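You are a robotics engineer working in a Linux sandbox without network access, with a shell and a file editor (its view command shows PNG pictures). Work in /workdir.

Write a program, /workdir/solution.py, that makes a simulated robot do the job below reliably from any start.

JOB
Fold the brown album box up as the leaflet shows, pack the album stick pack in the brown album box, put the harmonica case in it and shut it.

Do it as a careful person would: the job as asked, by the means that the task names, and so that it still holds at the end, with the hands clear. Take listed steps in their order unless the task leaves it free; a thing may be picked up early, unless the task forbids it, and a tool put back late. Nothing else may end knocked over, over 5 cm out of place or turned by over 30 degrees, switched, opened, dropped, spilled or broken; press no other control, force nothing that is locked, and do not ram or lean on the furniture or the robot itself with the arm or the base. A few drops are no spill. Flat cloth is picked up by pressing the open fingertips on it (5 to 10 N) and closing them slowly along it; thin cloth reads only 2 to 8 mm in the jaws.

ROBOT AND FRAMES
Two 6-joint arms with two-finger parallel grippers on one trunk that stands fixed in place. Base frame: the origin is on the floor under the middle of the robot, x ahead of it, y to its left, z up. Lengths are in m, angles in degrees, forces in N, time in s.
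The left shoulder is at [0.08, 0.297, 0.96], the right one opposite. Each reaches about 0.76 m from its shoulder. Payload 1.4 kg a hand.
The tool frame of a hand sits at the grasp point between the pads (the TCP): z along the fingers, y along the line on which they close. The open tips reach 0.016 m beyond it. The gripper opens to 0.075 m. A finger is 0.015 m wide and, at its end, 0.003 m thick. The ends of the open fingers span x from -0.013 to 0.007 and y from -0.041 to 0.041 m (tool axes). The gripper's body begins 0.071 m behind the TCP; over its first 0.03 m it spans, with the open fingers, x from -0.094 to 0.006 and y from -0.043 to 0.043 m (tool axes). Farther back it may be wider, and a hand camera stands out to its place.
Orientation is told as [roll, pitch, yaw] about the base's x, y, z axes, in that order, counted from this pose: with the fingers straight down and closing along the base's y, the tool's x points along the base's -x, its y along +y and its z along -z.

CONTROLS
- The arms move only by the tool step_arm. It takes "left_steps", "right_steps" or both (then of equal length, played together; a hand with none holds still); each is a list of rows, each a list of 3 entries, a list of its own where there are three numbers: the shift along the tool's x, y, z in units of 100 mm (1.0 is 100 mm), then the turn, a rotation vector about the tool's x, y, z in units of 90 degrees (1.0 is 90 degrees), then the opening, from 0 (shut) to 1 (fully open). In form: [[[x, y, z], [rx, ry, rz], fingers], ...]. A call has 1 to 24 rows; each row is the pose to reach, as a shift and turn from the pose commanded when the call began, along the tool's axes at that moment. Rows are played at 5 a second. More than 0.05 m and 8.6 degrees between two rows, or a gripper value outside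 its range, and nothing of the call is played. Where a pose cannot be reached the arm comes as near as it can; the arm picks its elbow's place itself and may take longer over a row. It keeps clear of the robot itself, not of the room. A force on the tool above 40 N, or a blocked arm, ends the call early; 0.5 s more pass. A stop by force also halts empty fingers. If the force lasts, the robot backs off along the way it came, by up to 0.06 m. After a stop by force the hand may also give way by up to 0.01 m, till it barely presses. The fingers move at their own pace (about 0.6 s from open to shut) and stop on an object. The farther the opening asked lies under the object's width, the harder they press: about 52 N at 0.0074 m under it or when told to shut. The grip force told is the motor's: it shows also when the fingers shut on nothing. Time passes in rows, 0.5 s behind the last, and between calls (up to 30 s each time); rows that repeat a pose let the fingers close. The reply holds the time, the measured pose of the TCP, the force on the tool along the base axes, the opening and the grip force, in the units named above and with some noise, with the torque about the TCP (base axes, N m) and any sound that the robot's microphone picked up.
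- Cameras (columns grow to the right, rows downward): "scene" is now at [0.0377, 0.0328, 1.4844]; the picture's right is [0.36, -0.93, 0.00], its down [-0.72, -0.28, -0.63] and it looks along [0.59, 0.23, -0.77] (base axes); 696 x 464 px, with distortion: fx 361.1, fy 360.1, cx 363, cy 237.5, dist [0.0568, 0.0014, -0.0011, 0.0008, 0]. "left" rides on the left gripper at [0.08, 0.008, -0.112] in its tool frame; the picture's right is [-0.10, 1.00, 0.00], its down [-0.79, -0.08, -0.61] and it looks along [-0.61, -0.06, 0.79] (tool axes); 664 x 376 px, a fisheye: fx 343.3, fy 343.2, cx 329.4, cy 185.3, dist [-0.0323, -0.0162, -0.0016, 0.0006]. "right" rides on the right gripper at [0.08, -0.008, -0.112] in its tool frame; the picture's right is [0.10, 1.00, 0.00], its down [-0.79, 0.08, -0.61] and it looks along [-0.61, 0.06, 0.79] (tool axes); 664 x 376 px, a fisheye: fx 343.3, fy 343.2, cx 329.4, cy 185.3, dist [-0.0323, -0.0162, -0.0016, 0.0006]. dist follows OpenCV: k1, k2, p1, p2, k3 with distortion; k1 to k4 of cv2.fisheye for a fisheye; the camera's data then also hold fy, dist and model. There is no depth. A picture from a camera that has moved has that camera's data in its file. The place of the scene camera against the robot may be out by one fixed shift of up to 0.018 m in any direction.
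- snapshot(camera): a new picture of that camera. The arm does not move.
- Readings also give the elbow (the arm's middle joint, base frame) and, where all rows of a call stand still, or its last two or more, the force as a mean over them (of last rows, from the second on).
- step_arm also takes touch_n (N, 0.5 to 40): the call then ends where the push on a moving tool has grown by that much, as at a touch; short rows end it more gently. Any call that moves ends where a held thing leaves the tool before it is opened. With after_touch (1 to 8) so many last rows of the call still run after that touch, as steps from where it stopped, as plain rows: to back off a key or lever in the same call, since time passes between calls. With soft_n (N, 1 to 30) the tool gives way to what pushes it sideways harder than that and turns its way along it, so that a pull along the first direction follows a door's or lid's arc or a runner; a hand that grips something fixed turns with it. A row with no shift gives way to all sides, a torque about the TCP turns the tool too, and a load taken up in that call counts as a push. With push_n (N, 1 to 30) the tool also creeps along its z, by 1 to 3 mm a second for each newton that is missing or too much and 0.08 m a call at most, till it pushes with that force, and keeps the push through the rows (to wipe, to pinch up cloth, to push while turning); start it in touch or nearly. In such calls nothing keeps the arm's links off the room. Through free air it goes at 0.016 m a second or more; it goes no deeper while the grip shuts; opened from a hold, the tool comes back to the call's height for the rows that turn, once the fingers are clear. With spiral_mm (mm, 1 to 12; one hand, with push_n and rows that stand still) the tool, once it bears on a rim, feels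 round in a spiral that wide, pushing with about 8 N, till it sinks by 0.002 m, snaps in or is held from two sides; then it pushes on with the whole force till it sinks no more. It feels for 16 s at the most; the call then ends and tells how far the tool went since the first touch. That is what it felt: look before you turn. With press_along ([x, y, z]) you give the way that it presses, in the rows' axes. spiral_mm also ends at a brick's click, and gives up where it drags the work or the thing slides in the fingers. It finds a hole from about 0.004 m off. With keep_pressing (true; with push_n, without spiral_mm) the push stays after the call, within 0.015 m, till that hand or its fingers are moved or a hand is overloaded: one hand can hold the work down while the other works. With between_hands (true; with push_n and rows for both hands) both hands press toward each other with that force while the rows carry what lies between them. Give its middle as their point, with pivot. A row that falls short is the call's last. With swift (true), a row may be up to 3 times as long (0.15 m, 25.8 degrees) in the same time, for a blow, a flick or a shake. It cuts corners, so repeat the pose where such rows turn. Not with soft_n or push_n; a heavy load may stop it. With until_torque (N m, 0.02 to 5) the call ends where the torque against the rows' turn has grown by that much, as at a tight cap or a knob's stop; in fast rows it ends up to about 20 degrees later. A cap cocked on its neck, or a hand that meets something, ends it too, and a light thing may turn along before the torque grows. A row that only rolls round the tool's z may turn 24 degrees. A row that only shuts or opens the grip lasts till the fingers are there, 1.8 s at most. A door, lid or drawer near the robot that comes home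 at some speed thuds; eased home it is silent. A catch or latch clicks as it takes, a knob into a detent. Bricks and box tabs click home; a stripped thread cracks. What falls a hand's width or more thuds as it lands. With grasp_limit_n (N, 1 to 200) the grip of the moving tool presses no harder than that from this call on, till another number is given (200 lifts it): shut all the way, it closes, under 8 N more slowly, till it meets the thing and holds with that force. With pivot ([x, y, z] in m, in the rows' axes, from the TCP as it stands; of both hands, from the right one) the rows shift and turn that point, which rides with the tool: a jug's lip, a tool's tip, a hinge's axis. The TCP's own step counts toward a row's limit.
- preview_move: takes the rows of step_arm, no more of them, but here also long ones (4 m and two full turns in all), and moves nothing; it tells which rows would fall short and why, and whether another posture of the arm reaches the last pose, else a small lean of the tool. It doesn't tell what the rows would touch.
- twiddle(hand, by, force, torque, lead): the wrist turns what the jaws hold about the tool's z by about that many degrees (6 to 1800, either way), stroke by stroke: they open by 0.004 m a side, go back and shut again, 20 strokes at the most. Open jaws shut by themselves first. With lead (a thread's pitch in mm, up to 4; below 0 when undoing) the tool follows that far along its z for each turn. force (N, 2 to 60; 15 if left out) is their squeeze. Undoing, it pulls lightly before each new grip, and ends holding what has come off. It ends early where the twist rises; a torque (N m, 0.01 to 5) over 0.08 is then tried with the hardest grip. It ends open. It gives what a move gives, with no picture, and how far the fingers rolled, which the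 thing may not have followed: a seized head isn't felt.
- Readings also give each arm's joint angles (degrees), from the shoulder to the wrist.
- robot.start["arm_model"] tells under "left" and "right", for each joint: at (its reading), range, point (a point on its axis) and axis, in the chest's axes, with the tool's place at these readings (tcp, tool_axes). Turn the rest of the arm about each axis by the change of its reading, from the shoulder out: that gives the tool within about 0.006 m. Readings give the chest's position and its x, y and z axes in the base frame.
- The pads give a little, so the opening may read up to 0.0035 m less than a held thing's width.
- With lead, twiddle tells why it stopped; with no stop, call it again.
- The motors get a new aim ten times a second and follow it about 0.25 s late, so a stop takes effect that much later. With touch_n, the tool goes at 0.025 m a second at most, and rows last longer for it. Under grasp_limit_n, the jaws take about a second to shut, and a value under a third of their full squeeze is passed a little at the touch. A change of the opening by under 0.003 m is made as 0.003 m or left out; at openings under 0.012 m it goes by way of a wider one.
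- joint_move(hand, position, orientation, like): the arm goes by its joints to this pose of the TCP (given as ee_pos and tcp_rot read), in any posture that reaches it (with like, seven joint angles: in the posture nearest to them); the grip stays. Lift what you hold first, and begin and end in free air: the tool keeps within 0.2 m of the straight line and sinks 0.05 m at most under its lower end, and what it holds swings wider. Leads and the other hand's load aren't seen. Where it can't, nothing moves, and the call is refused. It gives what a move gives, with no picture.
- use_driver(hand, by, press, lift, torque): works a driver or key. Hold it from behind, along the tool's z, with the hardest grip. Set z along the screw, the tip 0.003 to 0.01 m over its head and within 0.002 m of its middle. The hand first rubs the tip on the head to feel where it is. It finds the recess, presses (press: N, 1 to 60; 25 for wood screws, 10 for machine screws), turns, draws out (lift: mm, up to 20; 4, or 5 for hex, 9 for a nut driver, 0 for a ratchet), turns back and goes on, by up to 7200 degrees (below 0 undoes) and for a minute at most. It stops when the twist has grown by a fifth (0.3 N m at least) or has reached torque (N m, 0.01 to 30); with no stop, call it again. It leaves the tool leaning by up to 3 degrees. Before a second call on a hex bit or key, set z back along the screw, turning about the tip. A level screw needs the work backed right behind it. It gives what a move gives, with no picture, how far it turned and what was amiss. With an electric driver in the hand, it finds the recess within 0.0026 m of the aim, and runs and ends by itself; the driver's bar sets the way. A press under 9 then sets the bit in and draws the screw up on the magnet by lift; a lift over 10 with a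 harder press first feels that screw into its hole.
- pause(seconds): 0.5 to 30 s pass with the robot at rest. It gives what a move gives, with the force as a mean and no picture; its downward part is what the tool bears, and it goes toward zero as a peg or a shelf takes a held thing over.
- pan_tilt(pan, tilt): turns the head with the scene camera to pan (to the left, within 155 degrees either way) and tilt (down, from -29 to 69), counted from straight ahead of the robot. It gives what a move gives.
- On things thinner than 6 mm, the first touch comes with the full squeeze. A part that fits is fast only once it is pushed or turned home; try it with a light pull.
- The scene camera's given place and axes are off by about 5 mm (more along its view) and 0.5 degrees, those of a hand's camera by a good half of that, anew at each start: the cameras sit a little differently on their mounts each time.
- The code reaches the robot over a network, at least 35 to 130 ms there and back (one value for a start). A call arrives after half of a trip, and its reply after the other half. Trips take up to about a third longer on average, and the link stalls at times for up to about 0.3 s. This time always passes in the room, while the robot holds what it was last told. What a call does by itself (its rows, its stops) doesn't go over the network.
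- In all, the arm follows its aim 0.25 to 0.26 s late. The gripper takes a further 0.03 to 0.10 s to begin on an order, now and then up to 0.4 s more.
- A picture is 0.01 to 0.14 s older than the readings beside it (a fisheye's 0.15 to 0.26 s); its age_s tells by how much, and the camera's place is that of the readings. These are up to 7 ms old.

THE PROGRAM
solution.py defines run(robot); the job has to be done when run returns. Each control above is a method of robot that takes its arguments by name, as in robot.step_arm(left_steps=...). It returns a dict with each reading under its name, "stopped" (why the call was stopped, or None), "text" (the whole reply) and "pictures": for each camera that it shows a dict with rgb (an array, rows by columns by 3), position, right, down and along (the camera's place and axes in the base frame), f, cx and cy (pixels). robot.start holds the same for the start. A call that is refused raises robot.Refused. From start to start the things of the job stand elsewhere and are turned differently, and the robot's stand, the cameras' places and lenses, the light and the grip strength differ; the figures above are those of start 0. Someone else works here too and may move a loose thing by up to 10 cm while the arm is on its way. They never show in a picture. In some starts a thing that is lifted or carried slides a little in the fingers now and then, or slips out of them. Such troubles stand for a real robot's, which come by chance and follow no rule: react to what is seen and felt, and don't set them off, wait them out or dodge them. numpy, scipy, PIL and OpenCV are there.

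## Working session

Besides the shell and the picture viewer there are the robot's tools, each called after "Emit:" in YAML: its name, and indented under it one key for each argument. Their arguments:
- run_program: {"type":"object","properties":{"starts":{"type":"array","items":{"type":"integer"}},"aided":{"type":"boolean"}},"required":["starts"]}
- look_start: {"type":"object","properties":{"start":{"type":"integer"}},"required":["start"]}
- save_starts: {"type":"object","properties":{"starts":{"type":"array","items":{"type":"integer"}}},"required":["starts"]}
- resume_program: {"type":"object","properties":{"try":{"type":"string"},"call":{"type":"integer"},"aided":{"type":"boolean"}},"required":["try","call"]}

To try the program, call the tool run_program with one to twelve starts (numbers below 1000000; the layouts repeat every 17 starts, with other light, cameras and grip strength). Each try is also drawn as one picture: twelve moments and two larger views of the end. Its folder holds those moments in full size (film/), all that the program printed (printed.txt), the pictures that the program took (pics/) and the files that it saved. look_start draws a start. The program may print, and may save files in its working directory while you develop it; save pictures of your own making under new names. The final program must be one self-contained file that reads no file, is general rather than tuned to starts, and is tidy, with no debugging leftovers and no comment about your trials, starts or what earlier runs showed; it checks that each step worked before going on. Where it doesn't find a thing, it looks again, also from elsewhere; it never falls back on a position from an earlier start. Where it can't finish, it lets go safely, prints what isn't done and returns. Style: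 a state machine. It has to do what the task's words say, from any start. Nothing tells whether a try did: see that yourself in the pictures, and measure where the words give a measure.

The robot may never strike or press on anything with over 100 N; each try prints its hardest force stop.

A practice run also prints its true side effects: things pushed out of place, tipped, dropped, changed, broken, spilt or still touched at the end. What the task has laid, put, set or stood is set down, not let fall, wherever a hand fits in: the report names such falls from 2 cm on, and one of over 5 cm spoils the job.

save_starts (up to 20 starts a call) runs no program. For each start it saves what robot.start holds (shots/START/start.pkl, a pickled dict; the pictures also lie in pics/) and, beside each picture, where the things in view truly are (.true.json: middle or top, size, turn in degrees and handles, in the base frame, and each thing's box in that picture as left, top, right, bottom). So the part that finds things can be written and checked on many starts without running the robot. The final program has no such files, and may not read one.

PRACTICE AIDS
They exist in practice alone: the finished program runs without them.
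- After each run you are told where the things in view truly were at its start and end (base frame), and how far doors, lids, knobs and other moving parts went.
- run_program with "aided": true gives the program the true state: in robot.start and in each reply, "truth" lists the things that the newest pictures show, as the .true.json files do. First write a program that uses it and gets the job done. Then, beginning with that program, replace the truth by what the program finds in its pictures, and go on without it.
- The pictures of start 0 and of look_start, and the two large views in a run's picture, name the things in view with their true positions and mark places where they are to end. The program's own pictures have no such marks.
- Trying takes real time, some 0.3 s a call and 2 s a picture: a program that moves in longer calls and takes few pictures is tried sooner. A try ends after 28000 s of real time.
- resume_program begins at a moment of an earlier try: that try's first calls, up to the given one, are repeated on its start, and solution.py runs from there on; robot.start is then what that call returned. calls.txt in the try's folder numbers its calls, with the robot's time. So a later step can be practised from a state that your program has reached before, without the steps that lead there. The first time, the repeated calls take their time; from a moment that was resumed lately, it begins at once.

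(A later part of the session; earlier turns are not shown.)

```bash
cd /workdir/runs; f(){ sed -n "/$2/,/$3/p" 077_start$1/log.txt | grep -vE '^[0-9]+ travel [LR] w[0-9]+( g[0-9]+)?$' | cut -c1-170 | head -$4; }; for s in 40 41; do echo "### $s"; f $s '== front 0' '== front 1' 70 | sed -n '/ROOM/,$p'; done; for s in 28 29 31 32 33 34 35; do echo "### $s"; f $s '== front 0' '== ears' 170 | grep -E 'ROOM|==|bend_over|roll_down' | sed -E 's/ fe[LR]=[0-9]+//g; s/ g[0-9]+//' | head -12; done
```

```text
### 40
ROOM [('l', 'side R', 48, -1, 0), ('r', 35, 1, 20)] '5') [399.  213.4  -8.9]
369 LOOK r ok 0.75 dbox[ 4.   0.9 -0.3] beL=113/86
372 LOOK l ok 0.73 dbox[ 5.3  1.2 -0.3] beL=115/86
373 take L (93,50,29) w32
374 take L (93,51,29) w2 g52 sR=89 box(391,214,-9)
375 raise_wall L (93,70,45) w2 g52 back=24 lid=6 box(395,225,-9,t29)
376 raise_wall R B(78,103) A(78,103) th-35 w0 g38
377 raise_wall R B(52,128) A(52,128) th-33 w0 g38 front=6 inner=3 top=3 box(396,230,-9,t29)
378 raise_wall R B(21,152) A(21,152) th-27 w0 g38 front=20 inner=8 sR=91 top=10 box(398,235,-10,t29)
379 raise_wall R B(-5,167) A(-5,167) th-18 w0 g38 front=37 feR=88
380 raise_wall L (97,55,29) w2 g52 R B(16,85) A(16,85) th-18 w0 g37 back=7 front=71 inner=6 lid=-0 top=7 box(396,220,-10)
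381 front L (97,54,28) w2 g52
382 bend_over R B(2,85) A(2,85) th-16 w0 g37 front=84 feL=89
383 bend_over R B(-11,84) A(-11,84) th-15 w0 g37 front=91 feL=91 feR=90 top=10
384 bend_over R B(-24,77) A(-24,77) th-15 w0 g37 feL=94 feR=98 inner=13 top=29
385 bend_over R B(-35,73) A(-26,70) th-16 w9 feL=96 feR=102 top=44
386 bend_over R B(-35,61) A(30,42) th-16 w68 front=51 feL=92 feR=87 inner=1 top=22
387 roll_down R B(-31,54) A(28,20) th-30 w68 front=49
388 roll_down R B(-31,47) A(10,25) th-29 w47 front=64
389 roll_down R B(-36,41) A(8,26) th-19 w47 front=70 top=26
390 roll_down R B(-40,35) A(7,26) th-11 w48 front=74 inner=3 top=29
391 roll_down R B(-32,33) A(9,28) th-7 w41 g4
392 roll_down R B(-18,28) A(16,28) th-0 w33 g4 front=68 top=31
393 roll_down R B(-2,19) A(27,22) th5 w30 g14 front=54 feL=82 inner=8 top=45
394 roll_down R B(-2,19) A(27,22) th5 w29 g18
395 roll_down R B(-1,21) A(25,23) th5 w26 g12 front=57 sL=80 top=39
396 roll_down R B(-2,22) A(23,25) th5 w24 g13 front=60 inner=5 top=36
397 roll_down R B(-1,23) A(22,25) th5 w23 g20
SETBACK ['wrapped', 'front']
398 let_go L (96,57,29) w2 g52 R (-44,-83,32) w21 front=69 feL=85 inner=0 sL=73 top=21 STOP left-tool
399 let_go L (96,58,30) w2 g52 R (-44,-86,33) w21 feL=82
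400 let_go R (-46,-86,33) w41 front=61
401 let_go R (-57,-84,88) w41 top=23 !right hand OOR: row 5 (row 5: the arm would meet the other arm; short by 0.008 m and 0.0 degrees)
402 let_go L (94,59,30) w22 front=57 sR=81 box(396,225,-11)
403 let_go L (95,58,100) w22
404 travel L w75 front=55 box(395,228,-11)
405 travel R w75 box(395,228,-11)
== seam 0 call 406 t=865 back=7 beL=86 beR=89 front=55 feL=82 feR=87 sL=73 sR=81 top=23
407 pan_tilt
409 GUESS s ok 0.90 front=52/55 top=11/23 inner=9/2 back=8/7 [398.2 227.  -11.2]
== front 1 call 409 t=867 
### 41
ROOM [('l', 'side R', 48, -1, 0), ('r', 35, 1, 25)] '7') [417.5 199.2 -13.7]
246 LOOK r ok 0.85 dbox[ 1.5  2.6 -0.1]
249 LOOK l ok 0.76 dbox[2.4 2.5 0. ]
250 take L (101,47,32) w32
251 take L (101,48,32) w2 g59 sR=90 box(419,198,-14)
252 raise_wall L (100,68,48) w2 g58 back=24 lid=5 box(422,209,-14,t29)
253 raise_wall R B(78,102) A(78,102) th-35 w0 g45
254 raise_wall R B(53,128) A(53,128) th-33 w0 g45 front=6 inner=3 top=3 box(423,213,-15,t29)
255 raise_wall R B(22,149) A(22,149) th-27 w0 g45 front=19 inner=10 top=12 box(424,217,-14,t29)
256 raise_wall R B(-5,166) A(-5,166) th-18 w0 g45 front=37 feR=88 sR=92 top=10 box(425,219,-15,t29)
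257 raise_wall L (100,53,31) w2 g59 R B(15,86) A(15,86) th-19 w0 g45 back=8 front=72 feL=86 inner=6 lid=-0 sL=82 top=8 box(420,205,-15)
258 front L (101,53,31) w2 g59
259 bend_over R B(-1,85) A(-1,85) th-16 w0 g46 front=86 feL=89 sR=90 box(420,205,-15)
260 bend_over R B(-10,84) A(-10,84) th-15 w0 g45 front=91 feL=91 top=10
261 bend_over R B(-13,84) A(-13,84) th-15 w0 g46 !right hand OOR: row 1 (row 1: the arm would meet the other arm; short by 0.011 m and 2.0 degrees)
262 bend_over R B(-13,84) A(-13,84) th-15 w0 g45 !right hand OOR: row 1 (row 1: the arm would meet the other arm; short by 0.019 m and 3.0 degrees)
263 bend_over R B(-13,84) A(-13,84) th-15 w0 g45 !right hand OOR: row 1 (row 1: the arm would meet the other arm; short by 0.019 m and 3.0 degrees)
264 bend_over R B(-13,84) A(-13,84) th-15 w0 g45 !right hand OOR: row 1 (row 1: the arm would meet the other arm; short by 0.016 m and 2.0 degrees)
265 bend_over R B(-41,69) A(-32,66) th-17 w9 feL=98 feR=101 inner=12 top=52
266 bend_over R B(-52,70) A(-35,65) th-19 w17 top=55 !right hand OOR: row 1 (row 1: the arm would meet the other arm; short by 0.01 m and 2.0 degrees)
SETBACK ['wrapped', 'front']
267 let_go L (101,59,32) w2 g59 R (-44,-34,64) w68 front=87 feL=89 feR=89 inner=-1 top=26 box(420,213,-17)
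268 let_go R (-43,-29,65) w75 front=90 feL=92
269 let_go R (-68,-39,94) w75 front=73 feL=86
270 let_go L (97,58,32) w22 front=56 feR=86 sR=84 box(426,231,-19,t2)
271 let_go L (98,59,100) w22
272 travel L w75 box(426,233,-19,t2)
273 travel R w75 box(428,234,-18)
== seam 0 call 274 t=609 back=7 beL=85 beR=88 front=54 feL=85 feR=86 sL=83 sR=83 top=26
276 pan_tilt
278 GUESS s ok 0.91 front=92/54 top=104/26 inner=110/0 back=7/7 [429.6 234.5 -17.9]
== front 1 call 278 t=612 
### 28
== front 0 call 231 t=518 beL=90 beR=89 sL=83 sR=82
ROOM [('l', 'side R', 48, -1, 0), ('r', 35, -1, 25)] '10') [358.5 176.4  24.1]
257 bend_over R B(2,82) A(2,82) th-15 w0 front=85 sR=89 box(367,185,23)
258 bend_over R B(-8,81) A(-8,81) th-15 w0 front=91 top=9
259 bend_over R B(-20,77) A(-20,77) th-15 w0 inner=12 top=23
260 bend_over R B(-30,72) A(-21,70) th-15 w9 top=39
261 bend_over R B(-46,75) A(18,53) th-18 w68 top=50
262 roll_down R B(-45,76) A(13,39) th-33 w68 inner=10 top=48
263 roll_down R B(-44,66) A(-4,41) th-32 w47 inner=13 top=54
264 roll_down R B(-47,53) A(-3,35) th-22 w47 sL=86 top=73
265 roll_down R B(-48,45) A(-2,34) th-13 w47 sL=89 top=84
266 roll_down R B(-46,40) A(-6,34) th-9 w40 inner=24
### 29
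== front 0 call 190 t=415 beR=90 sL=84 sR=83
ROOM [('l', 'side R', 48, -1, 0), ('r', 35, -1, 25)] '11') [340.9 163.7  21.9]
206 bend_over R B(-3,85) A(-3,85) th-16 w0 front=89 sR=89 box(341,171,22)
207 bend_over R B(-8,84) A(-8,84) th-15 w0 inner=9 top=11
208 bend_over R B(-20,78) A(-20,78) th-15 w0 front=91 inner=13 top=28
209 bend_over R B(-33,71) A(-23,69) th-15 w10 top=46
210 bend_over R B(-47,75) A(18,54) th-18 w68 top=53
211 roll_down R B(-45,77) A(13,40) th-33 w68 inner=10 top=50
212 roll_down R B(-40,69) A(0,44) th-31 w48 top=55
213 roll_down R B(-46,59) A(-1,42) th-21 w48 inner=12 sL=85 top=67
214 roll_down R B(-44,42) A(-1,32) th-12 w45 sL=89 top=91
215 roll_down R B(-41,37) A(-1,32) th-8 w40 inner=17 top=94
### 31
== front 0 call 201 t=484 beL=86 beR=90 sL=85 sR=86
ROOM [('l', 'side R', 48, -1, 0), ('r', 35, -1, 25)] '10') [338.3 119.8  25.2]
227 bend_over R B(2,83) A(2,83) th-15 w0 front=85 sR=90 box(340,125,24)
228 bend_over R B(-8,83) A(-8,83) th-15 w0 front=90
229 bend_over R B(-21,77) A(-21,77) th-15 w0 inner=12 top=26
230 bend_over R B(-33,72) A(-24,70) th-16 w10 top=42
231 bend_over R B(-47,76) A(18,55) th-18 w68 top=49
232 roll_down R B(-44,76) A(13,38) th-33 w68 inner=10
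233 roll_down R B(-44,67) A(-4,42) th-32 w47 top=55
234 roll_down R B(-48,53) A(-4,36) th-22 w47 top=75
235 roll_down R B(-47,43) A(-2,32) th-14 w47 sL=90 top=89
236 roll_down R B(-44,37) A(-4,31) th-9 w40 inner=16 top=95
### 32
== front 0 call 223 t=493 beL=86 beR=89 sL=83 sR=84
ROOM [('l', 'side R', 48, -1, 0), ('r', 35, -1, 25)] '17') [323.6 159.   34.2]
239 bend_over R B(-2,82) A(-2,82) th-15 w0 front=85 box(320,167,33)
240 bend_over R B(-9,82) A(-9,82) th-15 w0 front=91
241 bend_over R B(-22,77) A(-22,77) th-15 w0 inner=12 top=26
242 bend_over R B(-34,73) A(-24,70) th-15 w10 top=41
243 bend_over R B(-48,76) A(17,54) th-18 w68 top=50
244 roll_down R B(-46,76) A(11,38) th-33 w68 inner=10
245 roll_down R B(-46,65) A(-6,40) th-32 w47 top=58
246 roll_down R B(-50,50) A(-6,33) th-21 w47 inner=12 sL=87 top=78
247 roll_down R B(-50,41) A(-5,30) th-14 w47 sL=90 top=91
248 roll_down R B(-47,34) A(-7,28) th-9 w41 inner=18 top=97
### 33
== front 0 call 337 t=691 beL=86 beR=87 sL=81 sR=80
ROOM [('l', 'side R', 48, -1, 0), ('r', 35, 1, 25)] '7') [417.8 181.1 -17.5]
364 bend_over R B(2,84) A(2,84) th-16 w0 front=84 inner=6
365 bend_over R B(-10,84) A(-10,84) th-15 w0 front=90 !right hand OOR: row 2 (row 2: the arm would meet the other arm; short by 0.004 m and 0.0 degrees)
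366 bend_over R B(-9,84) A(-9,84) th-15 w0 !right hand OOR: row 1 (row 1: the arm would meet the other arm; short by 0.015 m and 2.0 degrees)
367 bend_over R B(-9,84) A(-9,84) th-15 w0 !right hand OOR: row 1 (row 1: the arm would meet the other arm; short by 0.015 m and 2.0 degrees)
368 bend_over R B(-9,84) A(-9,84) th-15 w0 !right hand OOR: row 1 (row 1: the arm would meet the other arm; short by 0.017 m and 3.0 degrees)
369 bend_over R B(-9,84) A(-9,84) th-15 w0 !right hand OOR: row 1 (row 1: the arm would meet the other arm; short by 0.014 m and 2.0 degrees)
370 bend_over R B(-10,84) A(-6,83) th-15 w4 !right hand OOR: row 1 (row 1: the arm would meet the other arm; short by 0.016 m and 2.0 degrees)
371 bend_over R B(-12,84) A(-3,82) th-15 w9 inner=8 top=11 !right hand OOR: row 1 (row 1: the arm would meet the other arm; short by 0.017 m and 2.0 degrees)
372 bend_over R B(-12,84) A(-3,82) th-15 w9 !right hand OOR: row 1 (row 1: the arm would meet the other arm; short by 0.018 m and 2.0 degrees)
373 bend_over R B(-12,84) A(-3,82) th-15 w9 !right hand OOR: row 1 (row 1: the arm would meet the other arm; short by 0.015 m and 2.0 degrees)
### 34
== front 0 call 273 t=574 beL=93 beR=91 sL=82 sR=81
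ROOM [('l', 'side R', 48, -1, 0), ('r', 35, -1, 25)] '10') [359.7 176.2  21.3]
299 bend_over R B(3,82) A(3,82) th-15 w0 front=83 sR=90 box(369,187,21)
300 bend_over R B(-10,83) A(-10,83) th-15 w0 front=91
301 bend_over R B(-21,79) A(-21,79) th-15 w0 inner=12 sL=82 top=20
302 bend_over R B(-32,73) A(-23,71) th-15 w10 top=38
303 bend_over R B(-47,76) A(18,55) th-18 w68 top=48
304 roll_down R B(-43,75) A(14,38) th-33 w68 inner=10
305 roll_down R B(-38,64) A(1,40) th-32 w46 top=56
306 roll_down R B(-43,51) A(0,35) th-21 w46 inner=12 sL=87 top=77
307 roll_down R B(-52,39) A(-7,28) th-14 w46 inner=10 sL=90 top=94
308 roll_down R B(-45,34) A(-5,28) th-9 w40 inner=16 top=98
### 35
== front 0 call 214 t=471 beL=92 beR=89 sL=82 sR=83
ROOM [('l', 'side R', 48, -1, 0), ('r', 35, -1, 25)] '14') [357.4 239.   27.7]
241 bend_over R B(2,82) A(2,82) th-15 w0 front=87 sR=89 box(348,241,26)
242 bend_over R B(-5,81) A(-5,81) th-15 w0 front=91 top=9
243 bend_over R B(-18,76) A(-18,76) th-14 w0 inner=12 top=27
244 bend_over R B(-28,70) A(-20,68) th-14 w9 top=43
245 bend_over R B(-48,72) A(17,52) th-18 w68 top=55
246 roll_down R B(-47,72) A(10,35) th-33 w68 inner=10
247 roll_down R B(-47,64) A(-3,38) th-31 w52 top=62
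248 roll_down R B(-48,49) A(-2,32) th-21 w49 sL=88 top=81
249 roll_down R B(-48,40) A(-3,29) th-13 w46 inner=13 top=93
250 roll_down R B(-43,34) A(-2,28) th-8 w41 inner=19 sL=90 top=96
```

```bash
cd /workdir/runs; f(){ sed -n "/$2/,/$3/p" 077_start$1/log.txt | grep -vE '^[0-9]+ travel [LR] w[0-9]+( g[0-9]+)?$' | cut -c1-190 | head -$4; }; grep -nE 'beL=|^==' 077_start29/log.txt | sed -n '/== ears 0/,/== lid 0/p' | grep -E 'beL' | cut -c1-150 | head -40; f 29 '== lid 0' '== lid 2' 75
```

```text
292:250 swing R (-91,112,30) w2 g53 beL=3 box(389,36,12)
293:251 swing R (-64,76,30) w2 g53 beL=37 box(319,-26,-33)
294:252 swing R (-86,48,29) w2 g53 beL=102 box(319,-24,-31)
295:254 swing R (-66,78,29) w2 g53 beL=35
296:255 swing R (-68,81,69) w30 beL=47
298:257 LOOK r FAIL 0.00 dbox[82.2 84.8 54.7] beL=85/47
300:259 LOOK r FAIL 0.00 dbox[82.2 84.8 54.7] beR=90/90 beL=85/47
304:264 LOOK s ok 0.91 dbox[ 1.5  6.4 -0.1] beR=100/90 beL=110/47
307:== pack 0 call 264 t=575 beL=47 beR=90 front=89 feL=90 feR=90 inner=95 lid=4 sL=90 sR=89 top=84
313:268 LOOK l ok 0.85 dbox[ 1.7  0.  -0.2] beR=100/90 beL=110/47
320:275 LOOK l ok 0.75 dbox[ 0.3 -2.9 -0.2] beR=100/90 beL=110/47
324:278 LOOK r ok 0.89 dbox[ 1.4 -0.1 -0.4] beR=100/90 beL=110/47
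343:295 LOOK l ok 0.76 dbox[-2.1  1.1 -0.1] beL=99/47
359:== wings 0 call 309 t=661 beL=47 beR=90 front=89 feL=90 feR=90 inner=95 lid=4 sL=90 sR=90 top=84
362:311 LOOK l ok 0.98 dbox[ 0.9  1.  -0.1] beL=99/47
373:322 LOOK l ok 0.94 dbox[-0.3 -0.9 -0.5] wR=-0/11 beL=99/47
386:333 LOOK l ok 0.90 dbox[-0.3  0.7 -0.1] wR=21/23 beL=99/47
400:345 LOOK l ok 0.84 dbox[1.  0.4 0.2] wR=53/54 beL=99/47
404:347 LOOK l ok 0.83 dbox[0.5 1.3 0. ] beL=97/47
411:354 LOOK l ok 0.79 dbox[-0.1 -0.2 -0.3] beL=94/47
414:356 LOOK l ok 0.93 dbox[ 1.  -0.  -0.2] beL=94/47
425:367 LOOK l ok 0.90 dbox[ 0.5 -0.2  0.1] beL=94/48 wL=4/14
438:378 LOOK l ok 0.93 dbox[0. 1. 0.] beL=94/48 wL=31/29
452:390 LOOK l ok 0.83 dbox[ 0.1 -0.1 -0.3] beL=94/48 wL=52/54
456:392 LOOK l ok 0.78 dbox[ 0.   0.4 -0.2] beL=94/48
466:402 LOOK l ok 0.71 dbox[-1.  -1.2 -0.2] beL=94/48 flap=33/30
480:414 LOOK l ok 0.66 dbox[-0.  -1.1 -0. ] beL=94/48 flap=53/53
484:416 LOOK l ok 0.87 dbox[ 0.9  0.2 -0.1] beR=93/90 beL=94/48
494:427 LOOK l ok 0.85 dbox[ 0.3  0.2 -0.1] beL=94/48 wL=95/96
499:430 LOOK r ok 0.78 dbox[0.1 1.3 0.2] beL=95/48
506:437 LOOK r ok 0.81 dbox[1.  0.7 0.3] beL=95/48
510:440 LOOK l ok 0.80 dbox[ 0.3 -0.6 -0. ] beL=92/48
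520:451 LOOK l ok 0.74 dbox[ 0.4 -0.1 -0.2] wR=96/97 beL=90/48
522:== lid 0 call 451 t=941 beL=48 beR=90 flap=52 front=89 feL=90 feR=90 inner=95 lid=3 sL=90 sR=90 top=84 wL=96 wR=97
== lid 0 call 451 t=941 beL=48 beR=90 flap=52 front=89 feL=90 feR=90 inner=95 lid=3 sL=90 sR=90 top=84 wL=96 wR=97
ROOM [('l', 1, 5), ('r', -1, 25)] '20') [499.7 -42.4  28.7]
454 LOOK r ok 0.89 dbox[ 3.4 -0.2 -0.1] beL=90/48
456 LOOK l ok 0.89 dbox[ 0.4 -1.3 -0.2] beL=78/48
458 lid R (11,-81,65) w0 g41
459 lid R (8,-76,57) w0 g41 front=90
460 lift L B(232,8) A(232,8) th-50 w0 g41
461 lift L B(221,5) A(221,5) th-50 w0 STOP stopped in row 9 (left hand): the force on the tool passed its limit at 40 N (th
462 lift R (9,-74,57) w0 g40
463 lift L B(200,1) A(200,1) th-48 w0 flap=57 lid=5
464 lift L B(117,140) A(117,140) th-48 w0 back=4 flap=53 lid=57 box(499,-42,29,t3)
465 lift L B(65,14) A(65,14) th-48 w0 lid=61 box(499,-42,29)
466 sweep L B(58,20) A(58,20) th-44 w0 lid=73
467 sweep L B(44,19) A(44,19) th-35 w0 lid=93 wL=89 box(501,-50,32)
468 sweep L B(28,81) A(28,81) th-34 w0 box(504,-53,32,t17)
469 sweep L B(18,81) A(18,81) th-30 w0 beR=101 lid=99 wL=80 box(505,-60,34,t17)
470 sweep L B(16,48) A(16,48) th-27 w0 box(509,-68,37,t8)
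471 sweep L B(15,29) A(15,29) th-26 w0 box(512,-71,38,t2)
472 sweep L B(12,48) A(12,48) th-16 w0 box(513,-72,38,t8)
SETBACK ['wrapped', 'lid']
473 let_go L (-24,102,38) w0 R (20,-115,57) w0 g41 beR=93 box(521,-75,35)
474 let_go R (21,-113,63) w20 lid=94 box(525,-80,35)
475 let_go R (-1,-132,96) w20
476 let_go L (-20,109,28) w20 lid=90 box(526,-82,34)
477 let_go L (-14,119,87) w20 lid=78 box(533,-89,29)
478 travel L w75 back=0 lid=51
== check 0 call 479 t=1002 beL=48 beR=93 flap=51 front=89 feL=90 feR=90 inner=95 lid=51 sL=89 sR=90 top=84 wL=80 wR=97
481 pan_tilt
483 GUESS s ok 0.78 back=0/0 lid=51/51 flap=94/51 [533.3 -87.1  28.8]
== lid 1 call 483 t=1014 
PLACE [533.3 -87.1  28.8] -> [520.  -40.   23.1] 4 20 cpu 0
486 LOOK r ok 0.66 dbox[-1.   2.   0.1] beL=78/48 wL=96/80 flap=94/51
487 take R (-100,25,22) w33
488 take R (-98,25,22) w2 g54 box(531,-89,29)
489 slide_box R (-87,78,22) w2 g52 box(518,-47,23)
490 leave R (-87,81,21) w28
491 leave R (-87,84,74) w28
493 LOOK r ok 0.63 dbox[0.7 2.3 0.1] beL=78/48 wL=95/80 flap=94/51
ROOM [('l', 1, -5), ('r', -1, 25)] '20') [518.7 -44.9  23. ]
495 LOOK r ok 0.64 dbox[-0.6  1.8  0.6] beL=78/48 wL=96/80 flap=76/51
497 lid R (3,-83,58) w0 g41
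498 lid R (3,-79,56) w0 g40
499 lift L B(171,89) A(171,89) th-50 w0 g41
500 lift L B(113,154) A(113,154) th-51 w0 g41 lid=63
501 lift L B(73,30) A(73,30) th-49 w0 g41 flap=134 lid=14 wR=94 box(525,-50,19)
502 sweep L B(15,54) A(15,54) th-46 w0 g41 lid=25 wR=90
503 sweep L B(-5,44) A(-5,44) th-43 w0 g41
504 sweep L B(-49,87) A(-49,87) th-34 w0 g41
505 sweep L B(-45,81) A(18,40) th-33 w75
506 settle L B(-44,72) A(5,25) th-43 w68
507 settle L B(-43,72) A(7,26) th-43 w68
508 settle L B(-46,73) A(5,27) th-43 w68
509 settle L B(-39,65) A(12,20) th-42 w68
510 lid R (-33,-141,85) w0 g41
== tuck 0 call 510 t=1086 beL=48 beR=93 flap=134 front=89 feL=90 feR=90 inner=95 lid=25 sL=90 sR=90 top=84 wL=80 wR=90
511 LOOK r FAIL 0.17 dbox[-8.   3.8  4.7] back=89/-0 lid=60/25 wR=97/90 beL=78/48 wL=96/80 flap=60/134
512 watch_lid R (-46,-160,104) w0 g41
513 LOOK r ok 0.80 dbox[6.2 4.8 0.2] back=95/-0 lid=84/25 wR=97/90 beL=78/48 wL=96/80 flap=75/134
514 tuck L (-0,71,55) w62
515 tuck L (-0,71,55) w62
516 LOOK r FAIL 0.60 dbox[6.2 4.8 0.2] back=89/-0 lid=60/25 wR=97/90 beL=78/48 wL=96/80 flap=60/134
517 watch_lid R (-46,-161,105) w0 g40
518 LOOK r ok 0.76 dbox[ 5.4  2.1 -0.4] back=94/-0 lid=85/25 wR=97/90 beL=78/48 wL=96/80 flap=75/134
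519 tuck L (0,73,55) w51
520 tuck L (0,73,55) w51
521 bend R B(-52,139) A(-19,118) th-33 w40
522 bend R B(-37,110) A(-4,88) th-33 w40
523 lead L (-0,67,62) w51 R B(-38,107) A(-5,85) th-33 w40
524 lead L (3,62,66) w51 R B(-55,109) A(-23,86) th-35 w40
525 lead L (6,56,74) w51 R B(-54,106) A(-22,83) th-36 w40
526 lead L (6,56,73) w51 R B(-49,103) A(-17,80) th-36 w40
527 LOOK r ok 0.71 dbox[ 1.7 -0.8 -0.2] back=98/-0 lid=80/25 wR=97/90 beL=77/48 wL=96/80 flap=105/134
528 lead L (11,58,73) w51 R B(-51,99) A(-19,76) th-36 w40
529 lead L (11,58,74) w51 R B(-53,96) A(-21,72) th-36 w40
530 lead L (11,58,74) w51 R B(-54,86) A(-22,62) th-36 w40
```

```bash
cd /workdir/runs; sed -n '275,306p' 077_start29/log.txt | cut -c1-170; for s in 28 30 31 32 33 34 35 40 41; do echo "## $s"; grep -E '^== ears|swing' 077_start$s/log.txt | grep -E 'box\(' | cut -c1-110 | head -8; done; sed -n '/== seam/,/== pack/p' 076_start21/log.txt | head -0; sed -n '/== ears 5/,/== pack 0/p' 076_start21/log.txt | grep -E 'swing|ROOM|LOOK' | cut -c1-130
```

```text
PLACE [340.9 172.9  22.1] -> [400.   60.   23.1] 8 16 cpu 0
235 travel R w75
236 travel L w75
237 LOOK l ok 0.84 dbox[ 0.8 -0.5 -0.2] back=3/-0 lid=0/3
238 take L (-96,-22,28) w33
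239 take L (-96,-20,27) w2 g53
240 slide_box L (-82,-150,29) w2 g53 box(401,60,24)
241 leave L (-82,-150,29) w28
242 leave L (-84,-150,84) w28
243 travel L w75
244 LOOK l ok 0.76 dbox[-0.6 -0.7 -0.4] back=3/-1 lid=0/3
245 travel L w75
ROOM [('r', 'back ear L', -1, 15)] '17') [400.8  59.   23.2]
246 travel R w75
247 travel R w75
248 LOOK r ok 0.93 dbox[-1.5  0.1 -0.2]
249 swing R (-98,115,32) w40
250 swing R (-91,112,30) w2 g53 beL=3 box(389,36,12)
251 swing R (-64,76,30) w2 g53 beL=37 box(319,-26,-33)
252 swing R (-86,48,29) w2 g53 beL=102 box(319,-24,-31)
254 swing R (-66,78,29) w2 g53 beL=35
255 swing R (-68,81,69) w30 beL=47
256 travel R w75
257 LOOK r FAIL 0.00 dbox[82.2 84.8 54.7] beL=85/47
258 travel R w75
259 LOOK r FAIL 0.00 dbox[82.2 84.8 54.7] beR=90/90 beL=85/47
260 travel R w75
261 travel R w75
262 pan_tilt
264 LOOK s ok 0.91 dbox[ 1.5  6.4 -0.1] beR=100/90 beL=110/47
SETBACK ['wrapped', 'ears', 'look']
== ears 5 call 264 t=575 
## 28
158 swing R (-82,-108,34) w3 g9 feL=26 box(363,185,30)
160 swing R (-81,-51,34) w3 g9 feL=144 box(361,187,29)
170 swing L (79,-115,32) w2 g20 feR=26 sR=81 box(360,190,27)
171 swing L (62,-59,30) w2 g20 feR=104 box(358,205,22)
172 swing L (77,-40,28) w2 g20 feR=139 box(360,210,21)
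174 swing L (58,-80,32) w2 g20 feR=75 box(361,207,21)
175 swing L (61,-81,82) w30 box(361,207,21)
179 swing L (57,-89,37) w2 g50 box(360,209,21)
## 30
182 swing R (-91,-111,32) w2 g60 feL=14 box(379,193,30)
183 swing R (-68,-78,32) w2 g60 feL=94 box(376,193,31)
184 swing R (-82,-49,32) w2 g60 feL=146 box(374,198,31)
194 swing L (76,-116,32) w3 g10 feR=26 sR=79 box(373,200,28)
195 swing L (60,-61,32) w3 g10 feR=107 box(374,206,27)
198 swing L (60,-82,34) w3 g10 feR=81 box(378,207,27)
215 swing L (-83,108,34) w3 g18 beL=26 box(415,206,32)
216 swing L (-67,68,33) w3 g18 beL=102 box(413,205,32)
## 31
129 swing R (-72,-86,33) w2 g60 feL=81 box(424,78,43)
130 swing R (-84,-53,33) w2 g60 feL=147 box(423,80,44)
150 swing L (78,-116,33) w2 g60 feR=27 box(325,183,24)
151 swing L (60,-63,33) w2 g60 feR=107 box(324,190,22)
160 swing L (81,-37,32) w2 g60 feR=156 box(326,190,21)
181 swing R (-85,108,33) w3 g15 beL=25 box(399,74,27)
182 swing R (-68,69,33) w3 g15 beL=102 box(399,72,25)
183 swing R (-90,47,31) w3 g15 beL=153 box(397,72,26)
## 32
145 swing R (-102,-113,30) w2 g52 box(359,80,36)
146 swing R (-70,-85,34) w2 g52 feL=80 box(355,81,38)
147 swing R (-81,-49,34) w2 g52 feL=145 box(355,85,39)
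167 swing L (80,-119,34) w3 g14 feR=27 box(285,243,19)
168 swing L (60,-64,33) w3 g14 feR=108 box(284,247,18)
169 swing L (79,-42,31) w3 g14 feR=145 box(286,248,18)
191 swing R (-86,108,33) w2 g19 beL=25 sL=82 box(420,92,39)
192 swing R (-69,69,33) w2 g20 beL=102 box(424,90,38)
## 33
288 swing L (-71,-84,35) w2 g53 feL=80 box(438,266,-9)
289 swing L (-86,-50,34) w2 g53 feL=146 box(438,268,-10)
310 swing L (82,-41,33) w2 g53 feR=148 box(383,260,-5)
320 swing L (-72,85,35) w2 g53 beL=76 box(377,254,-8)
321 swing L (-90,46,32) w2 g53 beL=155 box(377,252,-9)
331 swing L (60,86,36) w2 g53 beR=77 box(378,249,-7)
332 swing L (85,38,33) w2 g53 beR=154 box(379,245,-6)
## 34
204 swing R (-91,-113,30) w2 g52 feL=12 box(362,184,32)
226 swing L (79,-117,34) w3 g18 feR=26 box(346,206,20)
227 swing L (61,-62,34) w3 g18 feR=107 box(348,212,19)
230 swing L (60,-82,34) w3 g18 feR=80 box(350,213,19)
247 swing L (-85,109,33) w3 g9 beL=24 box(401,167,24)
248 swing L (-68,68,33) w3 g10 beL=101 sL=86 box(398,165,22)
251 swing L (-66,78,35) w3 g9 beL=83 box(399,163,21)
257 swing L (-91,42,33) w2 g52 beL=163 box(401,159,20)
## 35
158 swing L (-85,-48,32) w2 g50 feL=147 box(417,286,25)
177 swing L (89,-121,31) w2 g51 feR=13 box(391,278,26)
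179 swing L (80,-43,31) w2 g51 feR=147 box(395,280,26)
188 swing L (-86,110,34) w3 g11 beL=22 box(388,261,19)
189 swing L (-70,67,34) w3 g12 beL=99 box(385,259,18)
198 swing L (-91,43,33) w2 g51 beL=163 box(386,254,16)
200 swing L (-67,74,36) w2 g51 beL=92 box(384,254,16)
208 swing L (55,84,35) w2 g52 beR=82 box(386,252,17)
## 40
236 swing L (-69,-85,36) w2 g52 feL=80 box(388,278,0)
239 swing L (-70,-80,35) w2 g52 feL=84 box(387,280,-1)
248 swing L (80,-42,35) w2 g52 feR=148 box(389,280,-1)
258 swing L (-69,84,35) w2 g52 beL=75 box(381,272,-4)
259 swing L (-90,46,33) w2 g52 beL=153 box(378,272,-6)
280 swing L (64,86,37) w2 g51 beR=71 box(430,182,-5)
281 swing L (92,34,32) w2 g52 beR=150 box(432,181,-5)
304 swing L (57,85,33) w2 g52 box(418,201,-12)
## 41
174 swing L (-72,-84,33) w2 g59 feL=80 box(446,304,-24)
175 swing L (-86,-48,32) w2 g59 feL=145 box(448,307,-23)
185 swing L (57,-85,33) w2 g59 feR=80 box(452,309,-24)
186 swing L (80,-41,30) w2 g59 feR=146 box(455,307,-24)
196 swing L (-67,84,34) w2 g59 beL=75 box(446,305,-28)
197 swing L (-90,44,32) w2 g59 beL=153 box(443,305,-29)
199 swing L (-70,77,34) w2 g59 beL=85 box(441,305,-30)
218 swing L (58,87,34) w2 g60 beR=74 box(422,187,-9)
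249 LOOK l ok 0.87 dbox[4.9 0.6 0.6]
256 LOOK l FAIL 0.66 dbox[8.2 1.  0.6]
258 LOOK l ok 0.71 dbox[ 7.  -1.2  0.4]
ROOM [('r', 'back ear L', -1, 30)] '13') [398.8  37.8  33.7]
261 LOOK r ok 0.93 dbox[4.1 1.  0.2]
262 swing R (-101,113,31) w40
263 swing R (-80,111,31) w3 g12 beL=21 box(387,21,25)
264 swing R (-62,69,31) w3 g12 beL=97 box(385,20,24)
265 swing R (-83,46,31) w3 g13 beL=148 sL=90
267 swing R (-64,78,30) w3 g13 beL=82 box(383,18,25)
268 swing R (-62,80,75) w30
270 LOOK r ok 0.80 dbox[6.9 0.1 0.4] beL=55/82
ROOM [('r', 'back ear L', -1, 30)] '7') [389.9  18.5  25. ]
272 LOOK r ok 0.79 dbox[5.9 0.9 0.3] beL=56/82
273 swing R (-70,97,36) w40 beL=78
274 swing R (-71,98,35) w2 g51 beL=56 box(381,18,25)
275 swing R (-74,55,35) w2 g51 beL=135
276 swing R (-86,48,36) w2 g51 beL=158
278 swing R (-67,78,35) w2 g51 beL=91
279 swing R (-63,79,77) w30
281 LOOK r ok 0.81 dbox[ 7.4 -0.2  0.5] beL=40/91
285 LOOK l ok 0.73 dbox[ 6.4 -0.8  0.1] beL=37/91
292 LOOK l ok 0.84 dbox[ 7.8 -0.1  0.3] beL=36/91
ROOM [('r', 'back ear L', -1, 30)] '13') [399.1  39.1  33.5]
295 LOOK r ok 0.91 dbox[4.7 1.8 0.4] beL=37/91
296 swing R (-78,105,32) w40
297 swing R (-79,105,29) w0 g38
298 swing R (-70,64,23) w0 g38 beL=114 box(392,33,35)
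299 swing R (-88,45,25) w0 g38 beL=137 box(382,15,36)
301 swing R (-65,76,23) w0 g38 beL=94 box(382,13,36)
302 swing R (-63,79,78) w30
304 LOOK r ok 0.78 dbox[6.5 0.2 0.4] beL=94/94
```

```bash
cd /workdir/runs; grep -E 'STOP stopped|OOR|SETBACK|FAIL' 077_start{28,29,31,32,33,34,35}/log.txt | grep -v 'bend_over' | sed 's/077_start//; s/.log.txt//' | cut -c1-190 | grep -vE '^29:(5[0-9][0-9]|6[0-9][0-9]|7[0-9][0-9])' | head -70
```

```text
28:116 scoop L B(14,9) A(44,4) th-9 w30 sL=23 box(379,203,26) STOP stopped in row 2 (left hand): the force on the tool passed its limit at 40 N (th
28:SETBACK ['wrapped', 'ears', 'look']
29:104 lift L B(-23,2) A(49,0) th-2 w72 STOP stopped in row 2 (left hand): the force on the tool passed its limit at 40 N (th
29:257 LOOK r FAIL 0.00 dbox[82.2 84.8 54.7] beL=85/47
29:259 LOOK r FAIL 0.00 dbox[82.2 84.8 54.7] beR=90/90 beL=85/47
29:SETBACK ['wrapped', 'ears', 'look']
29:461 lift L B(221,5) A(221,5) th-50 w0 STOP stopped in row 9 (left hand): the force on the tool passed its limit at 40 N (th
29:SETBACK ['wrapped', 'lid']
31:426 lift L B(216,4) A(216,4) th-51 w0 STOP stopped in row 9 (left hand): the force on the tool passed its limit at 40 N (th
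32:185 travel L w75 !left hand OOR: row 16 (row 16: joint 4 at its end (1 is at the shoulder); short by 0.01 m and 2.0 degrees)
32:202 travel L w75 !left hand OOR: row 2 (row 2: joint 4 at its end (1 is at the shoulder); short by 0.006 m and 0.0 degrees)
32:203 LOOK l FAIL 0.00 dbox[-0.6 -1.3 -0.3]
32:SETBACK ['wrapped', 'lid']
32:484 lift L B(221,4) A(221,4) th-50 w0 STOP stopped in row 8 (left hand): the force on the tool passed its limit at 40 N (th
33:109 lift L B(-10,5) A(37,33) th30 w55 sR=23 box(380,243,-6) STOP stopped in row 4 (left hand): the arm was blocked (hand on something outside); t
33:154 iron L B(-21,10) A(-1,23) th32 w24 sR=88 box(362,240,-7) STOP stopped in row 8 (left hand): the arm was blocked (hand on something outside); t
33:177 iron L B(-28,11) A(-10,22) th32 w21 sR=97 box(361,243,-7) STOP stopped in row 8 (left hand): the arm was blocked (hand on something outside); t
33:179 iron L B(-38,6) A(-20,16) th30 w21 box(346,242,-5) STOP stopped in row 7 (left hand): the arm was blocked (hand on something outside); t
33:SETBACK ['wrapped', 'sides', 'fold', 'get_ready', 'look']
33:206 iron L B(-33,12) A(-12,26) th33 w24 sR=105 box(367,243,-7) STOP stopped in row 7 (left hand): the arm was blocked (hand on something outside); t
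33:229 iron L B(-27,10) A(-11,18) th27 w17 sR=101 box(361,245,-7) STOP stopped in row 9 (left hand): the arm was blocked (hand on something outside); t
33:SETBACK ['wrapped', 'sides', 'fold', 'get_ready', 'look']
33:SETBACK ['wrapped', 'front']
33:437 travel L w75 !left hand OOR: row 24 (row 24: joint 4 at its end (1 is at the shoulder); short by 0.022 m and 5.0 degrees)
33:630 lift L B(221,5) A(221,5) th-50 w0 STOP stopped in row 8 (left hand): the force on the tool passed its limit at 40 N (th
34:94 lift L B(-21,1) A(49,14) th11 w71 sR=3 STOP stopped in row 4 (left hand): the force on the tool passed its limit at 40 N (th
34:408 lift L B(-22,2) A(46,-0) th-2 w68 STOP stopped in row 3 (left hand): the force on the tool passed its limit at 40 N (th
34:420 lift L B(-29,4) A(42,2) th-2 w71 STOP stopped in row 2 (left hand): the force on the tool passed its limit at 40 N (th
34:443 lift L B(-23,2) A(43,0) th-2 w65 STOP stopped in row 3 (left hand): the force on the tool passed its limit at 40 N (th
35:102 lift L B(-21,2) A(51,-0) th-2 w72 STOP stopped in row 2 (left hand): the force on the tool passed its limit at 40 N (th
35:279 travel L w75 !left hand OOR: row 4 (row 4: joint 4 at its end (1 is at the shoulder); short by 0.008 m and 1.0 degrees)
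35:280 LOOK l FAIL 0.00 dbox[ 8.4  0.6 -0.3]
35:308 LOOK l FAIL 0.25 dbox[ 45.  -23.7  -1. ] beR=111/89 beL=105/92
35:SETBACK ['wrapped', 'pack', 'get_ready', 'look']
35:466 LOOK r FAIL 0.52 dbox[9.6 3.1 0.2] beR=137/89
```

```bash
cd /workdir/runs; g(){ awk -v a=$2 -v b=$3 '{n=$1+0; if (n>=a) on=1; if (n>b) exit; if (on) print}' 077_start$1/log.txt | cut -c1-${4:-165}; }; grep -n ROOM 077_start33/log.txt | head -8; g 33 100 112 230; g 33 148 156; echo; g 35 276 282;  g 35 296 308; echo; g 32 182 188; g 32 200 206
```

```text
28:ROOM [('l', 'side L', -25, -1, 10)] '11') [448.2 157.8  18.5]
43:ROOM [('l', 'side L', -25, -1, 10)] '12') [448.5 157.8  18.8]
56:ROOM [('l', 'side L', 0, -1, 0)] '14') [454.2 160.5  19.6]
70:ROOM [('l', 'side L', 0, -1, 10)] '16') [463.9 163.8  19.6]
81:ROOM [('l', 'side L', 0, -1, 10)] '17') [462.5 161.6  19.4]
104:ROOM [('l', 'side R', 0, -1, 0)] '21') [399.  239.4  -5.3]
120:ROOM [('l', 'side R', 0, -1, 0)] '22') [396.  240.4  -5.5]
146:ROOM [('l', 'side R', 0, -1, 0)] '22') [396.6 241.   -5.4]
100 lift L B(-23,50) A(52,50) th-0 w75 box(387,240,-6)
101 travel L w75
102 LOOK l ok 0.87 dbox[8.8 0.1 0.1] sR=9/9
== sides 6 call 102 t=204 
ROOM [('l', 'side R', 0, -1, 0)] '22') [396.  240.4  -5.5]
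103 lift L B(-19,10) A(55,4) th-5 w75
104 lift L B(-24,2) A(50,-3) th-4 w75
105 lift L B(-25,0) A(49,-3) th-3 w74
106 lift L B(-23,1) A(47,-3) th-3 w70 g13 box(389,240,-5)
107 lift L B(-24,0) A(46,2) th1 w69 g13 sR=15
108 lift L B(-24,0) A(43,12) th10 w68 g14 sR=28
109 lift L B(-10,5) A(37,33) th30 w55 sR=23 box(380,243,-6) STOP stopped in row 4 (left hand): the arm was blocked (hand on something outside); t
110 lift R (-109,-781,286) w75
111 lift L B(-25,2) A(41,36) th28 w74 box(377,244,-6)
112 lift L B(-37,43) A(38,39) th-3 w75 box(374,244,-6)
148 LOOK l ok 0.86 dbox[13.   1.8 -0.1]
149 iron L B(-38,8) A(36,5) th-2 w75
150 iron L B(-39,2) A(36,-1) th-3 w74
151 iron L B(-39,2) A(36,-1) th-2 w75
152 iron L B(-37,2) A(17,12) th10 w56 sR=78
153 iron L B(-40,2) A(-6,20) th28 w39 sR=111
154 iron L B(-21,10) A(-1,23) th32 w24 sR=88 box(362,240,-7) STOP stopped in row 8 (left hand): the arm was blocked (hand on something outside); t
155 iron R (-108,-778,285) w75 box(359,240,-6)

276 travel R w75
277 ITEM album r [551.1 -76.5] -21 true [551. -71. 749.] -20
== pack 1 call 277 t=586 
278 travel R w75
ROOM [('l', 'album stick pack', 180, 35)] '22') [355.4 247.6  27.7]
279 travel L w75 !left hand OOR: row 4 (row 4: joint 4 at its end (1 is at the shoulder); short by 0.008 m and 1.0 degrees)
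280 LOOK l FAIL 0.00 dbox[ 8.4  0.6 -0.3]
281 travel L w75
282 LOOK l ok 0.98 dbox[ 7.2  3.1 -0.1] beR=111/89 beL=105/92
296 ITEM album l [320.6 230. ] -68 true [306. 236. 752.] -62
== pack 2 call 296 t=624 
== fetch 1 call 296 t=624 
297 travel L w75
298 ITEM harmo l [717.8 -32.4] 42 true [709. -38. 751.] 41
299 travel L w0 g39
300 draw L (188,-419,31) w0 g39
301 draw L (190,-419,24) w0 g39
302 draw L (68,-233,24) w0 g39
303 draw L (33,-176,24) w0 g40 box(311,273,29)
304 draw L (32,-176,75) w0 g39
305 travel L w75
306 ITEM harmo l [469.  105.6] 42 true [461. 102. 751.] 42
== pack 3 call 306 t=647 
ROOM [('l', 'harmonica case', 180, 0)] '25') [354.6 249.7  27.9]
307 travel L w75
308 LOOK l FAIL 0.25 dbox[ 45.  -23.7  -1. ] beR=111/89 beL=105/92

182 leave L (156,-113,81) w28
183 travel L w75
184 LOOK l ok 0.86 dbox[-1.3 -0.7 -0.6]
185 travel L w75 !left hand OOR: row 16 (row 16: joint 4 at its end (1 is at the shoulder); short by 0.01 m and 2.0 degrees)
186 travel L w75
ROOM [('r', 'back ear L', -1, 30)] '10') [420.7 101.1  43.5]
187 travel R w75
188 travel R w75
200 travel R w75
201 travel R w75
202 travel L w75 !left hand OOR: row 2 (row 2: joint 4 at its end (1 is at the shoulder); short by 0.006 m and 0.0 degrees)
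203 LOOK l FAIL 0.00 dbox[-0.6 -1.3 -0.3]
204 travel L w75
205 LOOK l ok 0.85 dbox[ 0.6 -1.2 -0.4] beL=84/86 sL=85/84 sR=84/84 feL=83/82 feR=82/81
206 take L (97,33,33) w32
```

```bash
cd /workdir/runs; f(){ sed -n "/$2/,/$3/p" 077_start$1/log.txt | grep -vE '^[0-9]+ travel [LR] w[0-9]+( g[0-9]+)?$' | cut -c1-170 | head -$4; }; f 32 '== lid 0' '== tuck 0' 62; f 33 '== seam 0' '== seam 1' 60 | grep -E '==|GUESS|ROOM|bend|roll|OOR' | cut -c1-120; ls 077_start33 077_start33/film | head -30 | tr '\n' ' '
```

```text
== lid 0 call 442 t=944 back=2 beL=86 beR=89 flap=53 front=89 feL=90 feR=90 inner=93 sL=90 sR=89 top=86 wL=94 wR=96
ROOM [('l', 1, 10), ('r', -1, 25)] '20') [480.  -97.8  26.6]
445 LOOK r ok 0.86 dbox[-3.1 -0.3 -0.1]
447 LOOK l ok 0.93 dbox[ 0.3 -1.1 -0. ]
449 lid R (1,-79,66) w0 g38
450 lid R (-2,-71,54) w0 g38
451 lift L B(235,9) A(235,9) th-50 w0 g38
452 lift L B(198,-0) A(198,-0) th-50 w0 g38 flap=56
453 lift L B(194,9) A(194,9) th-49 w0 g38
454 lift L B(116,151) A(116,151) th-50 w0 g38 flap=53 lid=13
455 lift L B(62,33) A(62,33) th-51 w0 g38 flap=63 inner=86 top=93 box(498,-169,22)
SETBACK ['wrapped', 'lid']
456 let_go L (-1,147,35) w0 g38 R (-28,-80,5) w0 g38 flap=56 lid=9
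457 let_go R (-28,-72,12) w20
458 let_go R (-39,-99,101) w20 back=23 lid=7 box(499,-173,22)
459 let_go L (-4,149,34) w20 flap=54 box(499,-175,22)
460 let_go L (2,180,97) w20
461 travel L w75 back=10 lid=3 box(501,-176,21)
== check 0 call 462 t=991 back=10 beL=86 beR=89 flap=53 front=89 feL=90 feR=90 inner=86 lid=3 sL=90 sR=90 top=93 wL=94 wR=96
464 pan_tilt
466 GUESS s ok 0.77 back=11/10 lid=3/3 flap=53/53 [ 496.5 -175.1   21. ]
== lid 1 call 466 t=1004 
PLACE [ 496.5 -175.1   21. ] -> [ 520.  -120.    20.2] 4 20 cpu 0
468 LOOK r ok 0.80 dbox[-2.2 -3.5 -0.3] top=85/93 inner=94/86
469 take R (-99,31,29) w32
470 take R (-99,31,29) w2 g52 box(499,-176,22)
471 slide_box R (-59,75,29) w2 g52 box(520,-122,20)
472 leave R (-58,75,29) w28
473 leave R (-55,75,84) w28
475 LOOK r ok 0.80 dbox[-0.7 -2.4 -0.4] top=85/93 inner=94/86
ROOM [('l', 1, -15), ('r', -1, 25)] '20') [ 519.1 -124.8   19.8]
477 LOOK r ok 0.70 dbox[-0.6 -2.8 -0.3] top=85/93 inner=94/86
479 LOOK l ok 0.74 dbox[-4.2 -3.7 -0.6] top=85/93 inner=94/86
481 lid R (10,-83,65) w0 g39
482 lid R (7,-76,55) w0 g39
483 lift L B(235,10) A(235,10) th-50 w0 g40
484 lift L B(221,4) A(221,4) th-50 w0 STOP stopped in row 8 (left hand): the force on the tool passed its limit at 40 N (th
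485 lift R (8,-75,53) w0 g39
486 lift L B(194,6) A(194,6) th-49 w0
487 lift L B(115,145) A(115,145) th-49 w0 back=43 lid=14
488 lift L B(65,13) A(65,13) th-49 w0 back=37 lid=12
489 sweep L B(36,44) A(36,44) th-49 w0 back=57 lid=8
490 sweep L B(5,51) A(5,51) th-44 w0 back=90 beL=91 beR=91
491 sweep L B(-7,104) A(-7,104) th-43 w0 lid=13
492 sweep L B(-28,116) A(-28,116) th-44 w0 lid=26
493 sweep L B(-43,107) A(-43,107) th-45 w0 lid=39
494 sweep L B(-49,99) A(-49,99) th-46 w0 lid=46
495 sweep L B(-47,95) A(-47,95) th-35 w0
496 sweep L B(-43,91) A(19,48) th-34 w75 lid=48
497 settle L B(-43,85) A(5,36) th-45 w68 lid=52
498 settle L B(-45,78) A(3,30) th-45 w68 lid=58
499 settle L B(-46,77) A(2,29) th-45 w68
500 settle L B(-46,75) A(3,27) th-44 w68 lid=62
501 lid R (-28,-142,86) w0 g38
== tuck 0 call 501 t=1086 back=90 beL=90 beR=91 flap=53 front=89 feL=90 feR=90 inner=87 lid=63 sL=90 sR=90 top=93 wL=94 wR=96
== seam 0 call 381 t=774 back=7 beL=86 beR=88 front=51 feL=86 feR=87 sL=81 sR=81
384 GUESS s ok 0.97 front=50/51 top=2/1 inner=3/1 back=6/7 [426.6 192.4 -19.5]
== front 1 call 384 t=776 
ROOM [('l', 'side L', 48, -1, 10), ('r', -35, -1, -5)] '9') [418.5  41.4 -17.2]
410 bend_over R B(1,84) A(1,84) th-16 w0 g41 front=88
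411 bend_over R B(-10,84) A(-10,84) th-15 w0 g41 front=91 feR=91 inner=7 top=9
412 bend_over R B(-23,79) A(-23,79) th-15 w0 g41 feL=99 feR=93 inner=13 top=24
413 bend_over R B(-32,76) A(-23,73) th-15 w10 feL=103 feR=95 top=35
414 bend_over R B(-44,78) A(21,57) th-18 w68 feL=92 inner=11 top=45
415 roll_down R B(-42,78) A(15,40) th-34 w68 feL=90
416 roll_down R B(-39,69) A(1,44) th-32 w47 feR=98 top=50
417 roll_down R B(-44,54) A(-0,37) th-21 w47 inner=13 sR=86 top=72
418 roll_down R B(-46,43) A(-0,32) th-14 w47 feR=95 sR=90 top=89
419 roll_down R B(-43,36) A(-4,29) th-9 w39 feR=92 top=98
420 roll_down R B(-38,30) A(-5,27) th-5 w33 inner=29
421 roll_down R B(-34,11) A(-5,10) th-1 w29 g2 feR=90 inner=56 STOP left-tool
422 roll_down L (-101,51,30) w2 g54 R B(-33,7) A(-5,6) th-0 w29
423 roll_down R B(-32,6) A(-4,5) th-0 w27 g3 inner=61 STOP left-tool
424 roll_down L (-101,52,30) w2 g53 R B(-33,3) A(-6,3) th-1 w28 g6
437 travel L w75 !left hand OOR: row 24 (row 24: joint 4 at its end (1 is at the shoulder); short by 0.022 m and 5.0 deg
== seam 1 call 438 t=891 
077_start33: calls.txt ck0022.bin ck0035.bin ck0046.bin ck0058.bin ck0068.bin ck0078.bin ck0102.bin ck0114.bin ck0136.bin ck0159.bin ck0188.bin ck0211.bin ck0238.bin ck0260.bin ck0282.bin ck0294.bin ck0315.bin ck0326.bin ck0337.bin ck0381.bin ck0384.bin ck0438.bin ck0439.bin ck0456.bin ck0476.bin ck0497.bin ck0519.bin ck0533.bin 
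```

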